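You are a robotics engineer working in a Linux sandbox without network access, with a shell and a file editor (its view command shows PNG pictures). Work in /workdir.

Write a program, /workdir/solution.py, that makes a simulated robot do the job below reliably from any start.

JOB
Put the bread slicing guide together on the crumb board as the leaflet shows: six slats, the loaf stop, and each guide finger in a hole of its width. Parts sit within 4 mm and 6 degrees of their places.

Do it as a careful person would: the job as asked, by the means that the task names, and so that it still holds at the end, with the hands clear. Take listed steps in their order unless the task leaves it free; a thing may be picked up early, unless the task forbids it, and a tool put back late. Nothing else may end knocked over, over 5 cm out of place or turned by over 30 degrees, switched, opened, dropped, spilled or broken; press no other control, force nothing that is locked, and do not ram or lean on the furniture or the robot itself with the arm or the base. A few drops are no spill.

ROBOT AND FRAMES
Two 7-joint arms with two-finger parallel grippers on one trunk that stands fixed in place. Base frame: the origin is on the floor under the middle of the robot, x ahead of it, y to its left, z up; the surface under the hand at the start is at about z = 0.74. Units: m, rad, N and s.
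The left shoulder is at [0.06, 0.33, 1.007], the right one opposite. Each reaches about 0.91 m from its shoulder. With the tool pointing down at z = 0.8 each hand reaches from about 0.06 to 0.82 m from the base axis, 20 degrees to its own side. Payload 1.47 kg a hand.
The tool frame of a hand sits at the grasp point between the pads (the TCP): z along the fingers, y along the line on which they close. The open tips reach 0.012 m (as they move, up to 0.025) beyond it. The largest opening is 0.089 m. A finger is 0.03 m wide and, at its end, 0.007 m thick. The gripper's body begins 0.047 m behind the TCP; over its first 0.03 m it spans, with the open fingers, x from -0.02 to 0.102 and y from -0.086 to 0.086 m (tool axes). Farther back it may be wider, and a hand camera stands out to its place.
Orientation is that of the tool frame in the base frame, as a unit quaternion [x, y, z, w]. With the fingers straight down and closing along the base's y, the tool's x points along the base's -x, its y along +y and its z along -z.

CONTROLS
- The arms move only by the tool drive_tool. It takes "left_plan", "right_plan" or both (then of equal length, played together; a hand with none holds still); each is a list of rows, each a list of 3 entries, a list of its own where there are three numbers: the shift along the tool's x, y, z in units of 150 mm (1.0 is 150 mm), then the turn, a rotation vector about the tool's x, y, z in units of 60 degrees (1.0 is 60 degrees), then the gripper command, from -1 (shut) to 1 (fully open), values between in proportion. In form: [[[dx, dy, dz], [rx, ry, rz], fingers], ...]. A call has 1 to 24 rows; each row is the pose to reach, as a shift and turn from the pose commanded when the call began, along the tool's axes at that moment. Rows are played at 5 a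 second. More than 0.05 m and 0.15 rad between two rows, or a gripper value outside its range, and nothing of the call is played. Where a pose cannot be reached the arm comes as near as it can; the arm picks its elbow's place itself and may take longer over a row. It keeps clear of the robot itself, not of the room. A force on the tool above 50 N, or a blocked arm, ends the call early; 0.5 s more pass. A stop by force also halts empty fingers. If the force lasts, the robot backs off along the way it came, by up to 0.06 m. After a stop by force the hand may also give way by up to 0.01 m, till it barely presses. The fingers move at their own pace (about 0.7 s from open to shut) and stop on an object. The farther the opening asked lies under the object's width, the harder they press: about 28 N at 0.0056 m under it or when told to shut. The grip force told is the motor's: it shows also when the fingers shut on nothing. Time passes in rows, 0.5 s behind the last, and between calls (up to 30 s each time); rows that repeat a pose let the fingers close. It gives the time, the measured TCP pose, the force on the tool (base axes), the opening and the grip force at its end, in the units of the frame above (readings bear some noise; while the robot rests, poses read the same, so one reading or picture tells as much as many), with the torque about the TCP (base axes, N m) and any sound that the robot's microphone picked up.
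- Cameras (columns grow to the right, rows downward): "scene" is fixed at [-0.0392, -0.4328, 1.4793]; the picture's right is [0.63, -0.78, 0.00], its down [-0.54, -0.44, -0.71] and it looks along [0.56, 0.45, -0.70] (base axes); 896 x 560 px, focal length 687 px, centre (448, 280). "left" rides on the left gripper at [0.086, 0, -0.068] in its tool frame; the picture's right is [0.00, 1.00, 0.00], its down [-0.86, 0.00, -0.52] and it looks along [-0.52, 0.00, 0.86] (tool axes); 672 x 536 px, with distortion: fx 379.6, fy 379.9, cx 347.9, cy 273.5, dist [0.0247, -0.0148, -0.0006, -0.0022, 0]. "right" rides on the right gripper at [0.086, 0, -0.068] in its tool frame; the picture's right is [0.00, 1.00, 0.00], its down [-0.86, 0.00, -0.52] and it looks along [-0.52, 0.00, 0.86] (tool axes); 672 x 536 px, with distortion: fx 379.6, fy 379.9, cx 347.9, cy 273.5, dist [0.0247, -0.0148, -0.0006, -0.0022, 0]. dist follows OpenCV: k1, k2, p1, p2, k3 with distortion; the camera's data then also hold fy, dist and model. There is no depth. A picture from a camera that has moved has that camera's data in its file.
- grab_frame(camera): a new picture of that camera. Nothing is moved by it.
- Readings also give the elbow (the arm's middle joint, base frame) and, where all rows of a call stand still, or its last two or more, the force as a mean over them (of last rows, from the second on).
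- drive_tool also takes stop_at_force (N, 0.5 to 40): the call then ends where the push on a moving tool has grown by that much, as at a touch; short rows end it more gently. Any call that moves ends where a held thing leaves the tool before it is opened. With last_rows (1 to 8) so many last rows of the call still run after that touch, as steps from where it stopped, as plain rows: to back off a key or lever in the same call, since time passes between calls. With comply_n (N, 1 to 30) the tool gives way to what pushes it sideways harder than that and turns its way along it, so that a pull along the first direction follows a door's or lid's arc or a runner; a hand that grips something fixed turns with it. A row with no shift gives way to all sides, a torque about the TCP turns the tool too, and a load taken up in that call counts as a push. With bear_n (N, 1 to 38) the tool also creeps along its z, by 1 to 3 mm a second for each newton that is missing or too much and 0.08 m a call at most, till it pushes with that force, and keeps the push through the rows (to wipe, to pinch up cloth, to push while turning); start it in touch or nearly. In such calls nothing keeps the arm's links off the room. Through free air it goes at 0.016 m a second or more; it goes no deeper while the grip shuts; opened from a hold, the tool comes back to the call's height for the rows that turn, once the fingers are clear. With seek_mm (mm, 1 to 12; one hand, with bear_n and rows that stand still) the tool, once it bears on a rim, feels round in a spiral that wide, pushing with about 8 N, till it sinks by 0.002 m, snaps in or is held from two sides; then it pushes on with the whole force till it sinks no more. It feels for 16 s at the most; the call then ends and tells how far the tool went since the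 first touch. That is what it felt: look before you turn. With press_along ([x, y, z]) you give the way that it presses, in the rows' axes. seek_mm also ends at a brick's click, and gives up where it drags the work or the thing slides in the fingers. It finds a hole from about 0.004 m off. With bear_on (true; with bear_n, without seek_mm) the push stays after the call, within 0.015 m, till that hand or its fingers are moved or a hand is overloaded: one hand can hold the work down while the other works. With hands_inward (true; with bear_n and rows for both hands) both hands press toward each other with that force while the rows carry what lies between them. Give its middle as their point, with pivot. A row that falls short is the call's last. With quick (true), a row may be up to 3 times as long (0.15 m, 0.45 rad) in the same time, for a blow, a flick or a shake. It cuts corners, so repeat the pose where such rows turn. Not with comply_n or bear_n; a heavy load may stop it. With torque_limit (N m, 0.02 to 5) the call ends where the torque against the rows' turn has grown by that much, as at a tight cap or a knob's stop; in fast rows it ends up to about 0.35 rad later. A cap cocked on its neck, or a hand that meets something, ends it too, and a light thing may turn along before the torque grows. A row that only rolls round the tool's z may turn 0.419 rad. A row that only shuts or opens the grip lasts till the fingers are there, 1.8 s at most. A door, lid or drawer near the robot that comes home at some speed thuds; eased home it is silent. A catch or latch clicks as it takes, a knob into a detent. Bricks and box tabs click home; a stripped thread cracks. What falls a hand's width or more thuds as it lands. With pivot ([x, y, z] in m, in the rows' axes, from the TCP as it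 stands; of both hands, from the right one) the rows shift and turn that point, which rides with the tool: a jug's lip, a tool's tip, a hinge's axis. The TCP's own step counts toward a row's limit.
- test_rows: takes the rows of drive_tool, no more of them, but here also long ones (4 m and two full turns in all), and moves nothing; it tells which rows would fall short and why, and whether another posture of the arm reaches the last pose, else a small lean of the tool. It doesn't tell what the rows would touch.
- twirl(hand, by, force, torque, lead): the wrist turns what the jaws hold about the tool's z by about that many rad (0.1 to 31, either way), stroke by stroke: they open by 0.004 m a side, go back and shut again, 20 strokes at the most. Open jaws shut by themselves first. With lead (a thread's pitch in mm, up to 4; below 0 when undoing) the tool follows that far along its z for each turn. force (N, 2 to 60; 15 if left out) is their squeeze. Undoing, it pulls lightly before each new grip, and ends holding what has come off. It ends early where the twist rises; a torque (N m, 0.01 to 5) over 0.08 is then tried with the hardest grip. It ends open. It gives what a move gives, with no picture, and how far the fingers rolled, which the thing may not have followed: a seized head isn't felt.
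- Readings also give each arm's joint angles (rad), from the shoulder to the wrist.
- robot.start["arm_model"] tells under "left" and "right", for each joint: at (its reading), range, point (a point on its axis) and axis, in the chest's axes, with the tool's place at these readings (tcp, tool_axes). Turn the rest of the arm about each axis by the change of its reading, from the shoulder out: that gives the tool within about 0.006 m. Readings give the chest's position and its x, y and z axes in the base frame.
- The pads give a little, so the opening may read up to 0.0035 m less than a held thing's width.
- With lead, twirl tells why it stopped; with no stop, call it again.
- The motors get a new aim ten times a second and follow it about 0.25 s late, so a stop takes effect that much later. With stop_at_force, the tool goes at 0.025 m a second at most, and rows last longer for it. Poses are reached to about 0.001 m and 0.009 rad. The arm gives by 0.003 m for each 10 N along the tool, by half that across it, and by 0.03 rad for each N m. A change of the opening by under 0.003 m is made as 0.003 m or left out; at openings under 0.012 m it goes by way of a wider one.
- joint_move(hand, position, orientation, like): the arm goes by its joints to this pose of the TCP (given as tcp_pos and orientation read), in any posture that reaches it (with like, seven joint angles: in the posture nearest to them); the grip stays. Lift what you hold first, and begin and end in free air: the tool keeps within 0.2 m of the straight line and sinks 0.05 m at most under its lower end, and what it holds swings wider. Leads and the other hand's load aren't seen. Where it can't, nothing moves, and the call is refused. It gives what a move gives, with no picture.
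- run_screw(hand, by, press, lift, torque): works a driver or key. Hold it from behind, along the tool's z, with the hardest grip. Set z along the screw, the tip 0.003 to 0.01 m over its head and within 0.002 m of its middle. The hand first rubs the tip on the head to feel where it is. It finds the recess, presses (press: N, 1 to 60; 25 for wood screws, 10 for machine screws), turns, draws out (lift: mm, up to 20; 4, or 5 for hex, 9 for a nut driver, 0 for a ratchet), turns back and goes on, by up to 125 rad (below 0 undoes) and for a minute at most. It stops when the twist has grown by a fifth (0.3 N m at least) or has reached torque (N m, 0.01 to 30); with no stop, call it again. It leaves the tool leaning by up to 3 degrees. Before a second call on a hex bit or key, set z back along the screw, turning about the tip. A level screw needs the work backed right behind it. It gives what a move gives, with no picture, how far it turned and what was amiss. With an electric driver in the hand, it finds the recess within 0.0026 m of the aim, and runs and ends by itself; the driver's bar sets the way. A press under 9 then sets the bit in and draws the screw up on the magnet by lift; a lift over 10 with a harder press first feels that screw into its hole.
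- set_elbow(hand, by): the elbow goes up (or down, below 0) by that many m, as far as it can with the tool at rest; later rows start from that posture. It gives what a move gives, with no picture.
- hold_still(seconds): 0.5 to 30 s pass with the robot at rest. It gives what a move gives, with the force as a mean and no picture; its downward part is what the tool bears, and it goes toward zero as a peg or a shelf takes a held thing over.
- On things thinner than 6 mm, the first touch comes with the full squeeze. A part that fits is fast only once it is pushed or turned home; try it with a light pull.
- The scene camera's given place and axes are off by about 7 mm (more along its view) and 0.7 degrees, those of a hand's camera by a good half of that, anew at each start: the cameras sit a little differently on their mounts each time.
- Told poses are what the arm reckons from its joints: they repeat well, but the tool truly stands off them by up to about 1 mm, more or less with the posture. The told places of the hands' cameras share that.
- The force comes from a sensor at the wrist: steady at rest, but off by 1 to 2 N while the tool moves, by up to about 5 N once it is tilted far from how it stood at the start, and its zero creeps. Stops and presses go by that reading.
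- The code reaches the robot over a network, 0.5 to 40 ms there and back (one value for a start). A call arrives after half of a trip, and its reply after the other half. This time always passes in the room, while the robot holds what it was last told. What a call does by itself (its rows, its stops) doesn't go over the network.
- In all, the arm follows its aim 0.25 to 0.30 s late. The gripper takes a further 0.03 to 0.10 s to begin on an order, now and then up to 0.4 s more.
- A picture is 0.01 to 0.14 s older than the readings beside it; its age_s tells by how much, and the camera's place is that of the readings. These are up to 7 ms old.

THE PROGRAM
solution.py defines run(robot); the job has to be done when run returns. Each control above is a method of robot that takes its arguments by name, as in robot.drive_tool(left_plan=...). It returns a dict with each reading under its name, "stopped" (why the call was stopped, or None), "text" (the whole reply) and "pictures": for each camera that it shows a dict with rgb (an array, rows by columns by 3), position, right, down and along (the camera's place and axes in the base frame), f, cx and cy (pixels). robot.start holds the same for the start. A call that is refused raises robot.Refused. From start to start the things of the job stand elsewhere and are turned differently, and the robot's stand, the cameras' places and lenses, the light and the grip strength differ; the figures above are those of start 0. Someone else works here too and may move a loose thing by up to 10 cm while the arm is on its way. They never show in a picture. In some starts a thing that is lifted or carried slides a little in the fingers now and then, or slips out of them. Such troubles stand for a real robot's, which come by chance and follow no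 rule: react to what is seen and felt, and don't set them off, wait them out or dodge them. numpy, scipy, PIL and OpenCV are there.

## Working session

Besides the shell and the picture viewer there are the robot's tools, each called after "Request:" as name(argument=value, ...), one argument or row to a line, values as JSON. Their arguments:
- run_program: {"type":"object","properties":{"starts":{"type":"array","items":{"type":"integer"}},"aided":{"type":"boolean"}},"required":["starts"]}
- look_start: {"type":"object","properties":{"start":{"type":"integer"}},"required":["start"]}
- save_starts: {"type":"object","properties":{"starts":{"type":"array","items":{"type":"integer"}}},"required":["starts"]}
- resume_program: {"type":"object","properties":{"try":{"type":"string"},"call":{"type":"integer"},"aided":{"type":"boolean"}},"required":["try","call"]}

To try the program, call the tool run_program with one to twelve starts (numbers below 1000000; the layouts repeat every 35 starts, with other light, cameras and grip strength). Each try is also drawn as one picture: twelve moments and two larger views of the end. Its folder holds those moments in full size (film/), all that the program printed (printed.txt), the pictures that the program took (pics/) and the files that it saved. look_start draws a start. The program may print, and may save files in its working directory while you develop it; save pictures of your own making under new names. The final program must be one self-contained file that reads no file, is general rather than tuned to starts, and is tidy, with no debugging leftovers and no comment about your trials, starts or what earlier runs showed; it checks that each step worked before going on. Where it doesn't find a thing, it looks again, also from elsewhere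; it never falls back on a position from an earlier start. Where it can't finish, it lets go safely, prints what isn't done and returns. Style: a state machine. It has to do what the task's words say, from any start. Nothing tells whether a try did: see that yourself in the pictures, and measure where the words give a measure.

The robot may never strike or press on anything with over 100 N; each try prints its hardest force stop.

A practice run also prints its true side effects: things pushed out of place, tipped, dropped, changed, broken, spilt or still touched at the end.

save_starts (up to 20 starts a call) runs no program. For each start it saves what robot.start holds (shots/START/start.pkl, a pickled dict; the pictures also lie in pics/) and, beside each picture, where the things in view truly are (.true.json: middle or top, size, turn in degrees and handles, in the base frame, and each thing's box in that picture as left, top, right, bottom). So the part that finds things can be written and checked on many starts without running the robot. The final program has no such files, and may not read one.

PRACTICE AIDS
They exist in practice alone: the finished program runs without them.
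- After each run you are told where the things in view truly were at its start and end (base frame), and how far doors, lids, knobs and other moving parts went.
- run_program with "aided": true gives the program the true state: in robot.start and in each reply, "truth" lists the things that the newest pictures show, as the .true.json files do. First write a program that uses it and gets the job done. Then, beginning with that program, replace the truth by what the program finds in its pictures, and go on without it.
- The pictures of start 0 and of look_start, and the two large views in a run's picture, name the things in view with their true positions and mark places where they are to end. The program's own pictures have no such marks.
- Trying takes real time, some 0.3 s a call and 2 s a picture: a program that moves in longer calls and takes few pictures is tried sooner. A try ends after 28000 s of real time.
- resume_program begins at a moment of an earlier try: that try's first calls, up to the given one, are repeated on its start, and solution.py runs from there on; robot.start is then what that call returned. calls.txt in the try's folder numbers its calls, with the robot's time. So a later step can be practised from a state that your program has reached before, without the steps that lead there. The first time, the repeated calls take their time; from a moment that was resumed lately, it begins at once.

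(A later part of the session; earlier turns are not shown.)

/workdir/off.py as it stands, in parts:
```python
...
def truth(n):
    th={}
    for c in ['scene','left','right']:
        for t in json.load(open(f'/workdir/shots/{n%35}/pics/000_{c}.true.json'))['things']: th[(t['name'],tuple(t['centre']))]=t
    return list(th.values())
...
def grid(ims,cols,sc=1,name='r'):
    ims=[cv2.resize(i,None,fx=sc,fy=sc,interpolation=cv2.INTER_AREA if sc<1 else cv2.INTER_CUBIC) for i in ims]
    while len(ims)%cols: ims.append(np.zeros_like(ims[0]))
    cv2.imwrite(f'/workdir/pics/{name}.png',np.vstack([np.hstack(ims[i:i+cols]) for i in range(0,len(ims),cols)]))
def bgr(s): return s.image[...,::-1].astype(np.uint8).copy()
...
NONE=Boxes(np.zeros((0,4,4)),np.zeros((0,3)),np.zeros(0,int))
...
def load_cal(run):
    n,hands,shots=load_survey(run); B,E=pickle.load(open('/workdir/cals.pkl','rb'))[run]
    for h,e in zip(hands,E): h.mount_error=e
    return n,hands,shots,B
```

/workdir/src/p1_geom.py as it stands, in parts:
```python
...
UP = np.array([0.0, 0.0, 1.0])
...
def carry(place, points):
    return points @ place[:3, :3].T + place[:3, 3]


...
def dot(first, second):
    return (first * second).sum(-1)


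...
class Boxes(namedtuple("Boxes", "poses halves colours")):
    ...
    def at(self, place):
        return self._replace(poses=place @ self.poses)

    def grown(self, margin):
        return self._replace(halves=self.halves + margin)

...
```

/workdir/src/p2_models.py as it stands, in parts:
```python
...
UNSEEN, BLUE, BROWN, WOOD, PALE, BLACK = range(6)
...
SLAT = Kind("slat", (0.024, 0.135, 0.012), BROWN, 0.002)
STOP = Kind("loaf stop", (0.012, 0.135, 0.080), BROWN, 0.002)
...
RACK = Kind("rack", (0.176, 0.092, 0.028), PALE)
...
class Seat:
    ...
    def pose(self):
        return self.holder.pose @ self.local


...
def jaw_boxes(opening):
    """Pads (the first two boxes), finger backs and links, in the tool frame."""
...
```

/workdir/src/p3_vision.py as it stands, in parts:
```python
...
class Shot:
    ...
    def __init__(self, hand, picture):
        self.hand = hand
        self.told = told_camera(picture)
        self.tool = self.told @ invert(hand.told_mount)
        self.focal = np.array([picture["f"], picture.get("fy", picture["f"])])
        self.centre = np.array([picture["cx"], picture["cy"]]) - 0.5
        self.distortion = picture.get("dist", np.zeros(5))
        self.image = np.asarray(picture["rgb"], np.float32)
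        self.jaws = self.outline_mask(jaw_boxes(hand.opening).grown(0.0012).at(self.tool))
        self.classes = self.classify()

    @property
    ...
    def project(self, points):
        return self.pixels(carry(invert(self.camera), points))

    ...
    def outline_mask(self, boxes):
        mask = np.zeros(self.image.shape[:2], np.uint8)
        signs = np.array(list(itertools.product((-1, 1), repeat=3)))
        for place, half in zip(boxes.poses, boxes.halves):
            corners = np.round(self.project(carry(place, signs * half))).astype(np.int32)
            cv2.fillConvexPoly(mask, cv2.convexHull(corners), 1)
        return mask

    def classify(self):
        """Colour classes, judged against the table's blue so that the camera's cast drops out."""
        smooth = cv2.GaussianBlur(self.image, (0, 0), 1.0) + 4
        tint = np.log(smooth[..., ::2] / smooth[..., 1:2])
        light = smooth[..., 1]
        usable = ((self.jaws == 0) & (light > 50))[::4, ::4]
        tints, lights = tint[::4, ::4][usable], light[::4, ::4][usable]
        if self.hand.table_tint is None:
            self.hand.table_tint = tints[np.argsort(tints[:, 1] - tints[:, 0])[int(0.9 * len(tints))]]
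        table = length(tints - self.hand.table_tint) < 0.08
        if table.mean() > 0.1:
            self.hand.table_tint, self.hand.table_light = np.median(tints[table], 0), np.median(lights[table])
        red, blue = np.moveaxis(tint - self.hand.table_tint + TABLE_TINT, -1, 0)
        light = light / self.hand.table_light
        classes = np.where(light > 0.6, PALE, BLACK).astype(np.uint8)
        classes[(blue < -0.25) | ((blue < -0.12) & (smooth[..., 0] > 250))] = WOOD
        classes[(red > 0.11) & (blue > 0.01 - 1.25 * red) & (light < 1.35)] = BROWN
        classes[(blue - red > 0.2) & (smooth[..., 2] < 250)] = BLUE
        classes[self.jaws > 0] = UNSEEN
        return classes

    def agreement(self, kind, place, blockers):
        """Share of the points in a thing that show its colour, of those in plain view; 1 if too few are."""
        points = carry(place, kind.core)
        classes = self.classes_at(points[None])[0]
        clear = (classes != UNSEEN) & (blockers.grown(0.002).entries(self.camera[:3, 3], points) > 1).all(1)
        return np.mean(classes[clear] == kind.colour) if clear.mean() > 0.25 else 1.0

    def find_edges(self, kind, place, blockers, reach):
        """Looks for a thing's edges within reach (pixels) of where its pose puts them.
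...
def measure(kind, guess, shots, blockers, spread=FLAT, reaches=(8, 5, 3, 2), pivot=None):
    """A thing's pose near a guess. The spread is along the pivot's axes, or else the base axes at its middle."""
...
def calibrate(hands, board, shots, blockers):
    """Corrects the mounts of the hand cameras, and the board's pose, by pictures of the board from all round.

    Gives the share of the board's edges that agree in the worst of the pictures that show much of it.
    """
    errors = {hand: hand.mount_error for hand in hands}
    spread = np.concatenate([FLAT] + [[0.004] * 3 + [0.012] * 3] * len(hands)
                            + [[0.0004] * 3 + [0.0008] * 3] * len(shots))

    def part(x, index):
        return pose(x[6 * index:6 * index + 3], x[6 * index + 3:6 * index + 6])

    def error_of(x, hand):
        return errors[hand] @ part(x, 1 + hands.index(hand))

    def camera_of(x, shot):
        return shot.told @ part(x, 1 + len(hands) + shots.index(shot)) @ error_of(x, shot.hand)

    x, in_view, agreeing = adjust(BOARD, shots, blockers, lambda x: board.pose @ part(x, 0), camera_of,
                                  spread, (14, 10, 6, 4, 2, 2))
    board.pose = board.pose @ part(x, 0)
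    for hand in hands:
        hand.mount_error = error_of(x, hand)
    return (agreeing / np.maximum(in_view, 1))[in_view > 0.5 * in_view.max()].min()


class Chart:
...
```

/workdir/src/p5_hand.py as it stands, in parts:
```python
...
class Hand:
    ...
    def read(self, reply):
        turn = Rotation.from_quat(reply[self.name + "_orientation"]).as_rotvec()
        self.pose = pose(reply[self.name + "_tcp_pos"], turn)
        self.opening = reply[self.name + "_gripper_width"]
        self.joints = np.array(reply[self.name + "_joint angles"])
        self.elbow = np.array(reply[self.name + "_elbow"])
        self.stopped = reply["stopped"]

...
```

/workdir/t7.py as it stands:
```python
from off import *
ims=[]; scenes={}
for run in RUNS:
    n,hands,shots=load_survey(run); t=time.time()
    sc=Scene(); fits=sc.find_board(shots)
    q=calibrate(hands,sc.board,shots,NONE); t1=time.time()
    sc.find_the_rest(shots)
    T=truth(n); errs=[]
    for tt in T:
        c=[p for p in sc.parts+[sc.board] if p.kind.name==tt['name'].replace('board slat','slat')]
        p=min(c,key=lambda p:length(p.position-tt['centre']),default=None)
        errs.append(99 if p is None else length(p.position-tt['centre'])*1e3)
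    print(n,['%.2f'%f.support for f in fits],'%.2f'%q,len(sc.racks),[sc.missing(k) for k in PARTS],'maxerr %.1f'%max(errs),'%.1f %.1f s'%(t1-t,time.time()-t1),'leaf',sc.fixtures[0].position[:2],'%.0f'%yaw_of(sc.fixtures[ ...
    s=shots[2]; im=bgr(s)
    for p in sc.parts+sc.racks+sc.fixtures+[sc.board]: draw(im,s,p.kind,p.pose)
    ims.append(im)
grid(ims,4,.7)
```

View /workdir/pics/r.png

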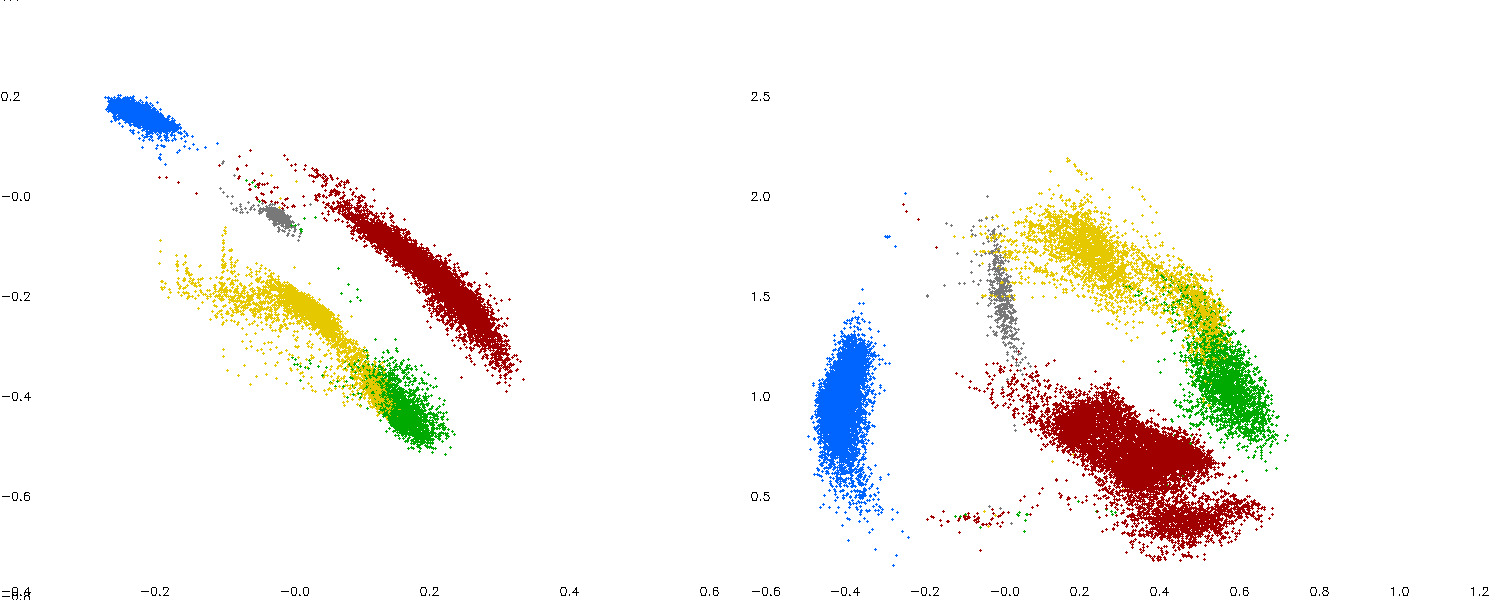

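```bash
cd /workdir && python - <<'EOF'
s=open('src/p3_vision.py').read()
s=s.replace('''        classes[(blue < -0.25) | ((blue < -0.12) & (smooth[..., 0] > 250))] = WOOD
        classes[(red > 0.11) & (blue > 0.01 - 1.25 * red) & (light < 1.35)] = BROWN
''','''        classes[blue < -0.15] = WOOD
        classes[(red > 0.025) & (red + 0.75 * blue > -0.005) & (light < 1.35)] = BROWN
''')
s=s.replace('''        self.jaws = self.outline_mask(jaw_boxes(hand.opening).grown(0.0012).at(self.tool))
        self.classes = self.classify()
''','''        self.opening = hand.opening
        self.classify()
''')
s=s.replace('''        smooth = cv2.GaussianBlur(self.image, (0, 0), 1.0) + 4
''','''        self.jaws = self.outline_mask(jaw_boxes(self.opening).grown(0.0012).at(self.tool))
        smooth = cv2.GaussianBlur(self.image, (0, 0), 1.0) + 4
''')
s=s.replace('''        classes[self.jaws > 0] = UNSEEN
        return classes
''','''        classes[self.jaws > 0] = UNSEEN
        self.classes = classes
''')
s=s.replace('''        hand.mount_error = error_of(x, hand)
''','''        hand.mount_error = error_of(x, hand)
    for shot in shots:
        shot.classify()
''')
s=s.replace("clear = (classes != UNSEEN) & (blockers","clear = ~np.isin(classes, (UNSEEN, BLACK)) & (blockers")
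open('src/p3_vision.py','w').write(s)
EOF
python t7.py
cat >> off.py <<'EOF'
def show_edges(s,kind,place,blockers=None,reach=2,k=4,W=640,H=480,centre=None):
    im=cv2.resize(bgr(s),None,fx=k,fy=k,interpolation=cv2.INTER_CUBIC)
    pts,pix,nrm,found=s.find_edges(kind,place,NONE if blockers is None else blockers,reach)
    for p,q,n,f in zip(s.project(carry(place,pts)),pix,nrm,found):
        a=tuple(((p+.5)*k).astype(int)); b=tuple(((q+.5)*k).astype(int))
        if f: cv2.line(im,a,b,(0,255,255)); cv2.circle(im,b,2,(0,255,0) if abs(dot(p-q,n))<1.2 else (0,255,255),-1)
        cv2.circle(im,a,1,(0,0,255) if f else (255,0,255),-1 if f else 2)
    u,v=np.clip(s.project(place[:3,3] if centre is None else centre),0,[671,535]); u,v=int(u*k),int(v*k)
    return np.pad(im,((H//2,H//2),(W//2,W//2),(0,0)))[v:v+H,u:u+W]
EOF
cat > t9.py <<'EOF'
from off import *
n,hands,shots,B=load_cal('007_start29')
t=[t for t in truth(n) if t['name']=='loaf stop'][0]; G=pose(t['centre'],UP*np.radians(t['yaw']))
f=measure(STOP,G,shots,NONE); print(f)
L=[t for t in truth(n) if 'finger' in t['name'] and t['centre'][1]>0]; a=np.radians(L[0]['yaw']); c=np.mean([t['centre'] for t in L],0)-.06*np.array([np.cos(a),np.sin(a),0])
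g=measure(RACK,pose([c[0],c[1],.754],UP*a),shots,NONE); print(g)
t=[t for t in truth(n) if t['name']=='board slat'][0]; h=measure(SLAT,pose(t['centre'],UP*np.radians(t['yaw'])),shots,NONE); print(h)
grid([show_edges(shots[i],STOP,f.pose,k=3) for i in (2,6,9)]+[show_edges(shots[i],RACK,g.pose,k=3) for i in (0,1,2)]+[show_edges(shots[i],SLAT,h.pose,k=4) for i in (0,1,2)],3,.8)
EOF
python t9.py
```

```text
1 ['0.31', '0.50'] 0.94 2 [0, 0, 0, 0, 0] maxerr 1.3 2.8 4.7 s leaf [0.9855 0.107 ] 8 ['0.99', '0.98', '0.97', '0.98', '0.88', '0.97', '0.91']
3 ['0.33', '0.58'] 0.99 2 [0, 0, 0, 0, 0] maxerr 3.3 2.6 5.1 s leaf [0.878 0.068] 0 ['0.77', '0.88', '0.82', '0.77', '0.83', '0.75', '0.79']
5 ['0.22', '0.42'] 0.99 2 [0, 0, 0, 0, 0] maxerr 1.0 2.5 4.7 s leaf [ 0.9055 -0.007 ] -8 ['0.80', '0.92', '0.95', '0.91', '0.90', '0.86', '0.97']
6 ['0.42', '0.25'] 0.92 2 [0, 0, 0, 0, 0] maxerr 2.0 2.6 5.2 s leaf [ 0.906 -0.06 ] 0 ['0.93', '0.95', '0.98', '0.94', '0.86', '0.74', '0.89']
11 ['0.26', '0.45'] 0.94 2 [0, 0, 0, 0, 0] maxerr 1.2 2.4 5.2 s leaf [ 0.966  -0.0783] 2 ['0.95', '0.96', '0.90', '0.94', '0.97', '0.97', '0.86']
14 ['0.22', '0.35'] 0.96 2 [0, 0, 0, 0, 0] maxerr 1.3 2.5 5.2 s leaf [0.9417 0.0108] -6 ['0.89', '0.94', '0.97', '0.98', '0.99', '0.97', '1.00']
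16 ['0.42', '0.25'] 0.98 2 [0, 0, 0, 0, 0] maxerr 1.8 2.4 5.1 s leaf [ 0.9497 -0.0252] -6 ['0.82', '0.96', '0.91', '0.86', '0.94', '0.94', '0.92']
19 ['0.19', '0.41'] 0.99 2 [0, 0, 0, 0, 0] maxerr 0.9 2.5 4.9 s leaf [ 0.974  -0.0263] 2 ['0.97', '0.93', '0.97', '0.97', '0.92', '0.92', '0.95']
26 ['0.14', '0.18'] 0.98 2 [0, 0, 0, 0, 0] maxerr 1.7 2.7 4.9 s leaf [ 0.9379 -0.0275] -4 ['0.95', '0.94', '0.92', '0.97', '0.97', '0.87', '0.95']
29 ['0.50', '0.24'] 0.97 1 [1, 1, 1, 3, 2] maxerr 368.2 2.6 5.7 s leaf [ 0.986  -0.0057] -2 ['0.71', '0.64', '0.63', '0.66', '0.74']
33 ['0.39', '0.25'] 0.97 2 [0, 0, 0, 0, 0] maxerr 0.8 2.4 4.9 s leaf [ 0.9775 -0.017 ] 8 ['0.95', '1.00', '0.96', '0.97', '0.99', '0.98', '0.93']
23 ['0.22', '0.39'] 0.96 2 [0, 0, 0, 0, 0] maxerr 2.8 2.7 5.2 s leaf [0.8939 0.0005] -4 ['0.84', '0.87', '0.91', '0.77', '0.86', '0.81', '0.84']
Fit(pose=array([[ 0.9575, -0.2883, -0.0004,  0.8012],
       [ 0.2883,  0.9575, -0.0007, -0.0279],
       [ 0.0006,  0.0005,  1.    ,  0.7803],
       [ 0.    ,  0.    ,  0.    ,  1.    ]]), support=np.float64(0.9663299663299664), count=np.int64(287))
Fit(pose=array([[-0.2375,  0.9714, -0.0006,  0.758 ],
       [-0.9714, -0.2375,  0.001 ,  0.214 ],
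       [ 0.0009,  0.0008,  1.    ,  0.7539],
       [ 0.    ,  0.    ,  0.    ,  1.    ]]), support=np.float64(0.793939393939394), count=np.int64(524))
Fit(pose=array([[ 0.976 ,  0.2176, -0.    ,  0.634 ],
       [-0.2176,  0.976 , -0.0001,  0.2822],
       [ 0.    ,  0.0001,  1.    ,  0.746 ],
       [ 0.    ,  0.    ,  0.    ,  1.    ]]), support=np.float64(0.9567901234567902), count=np.int64(310))
```

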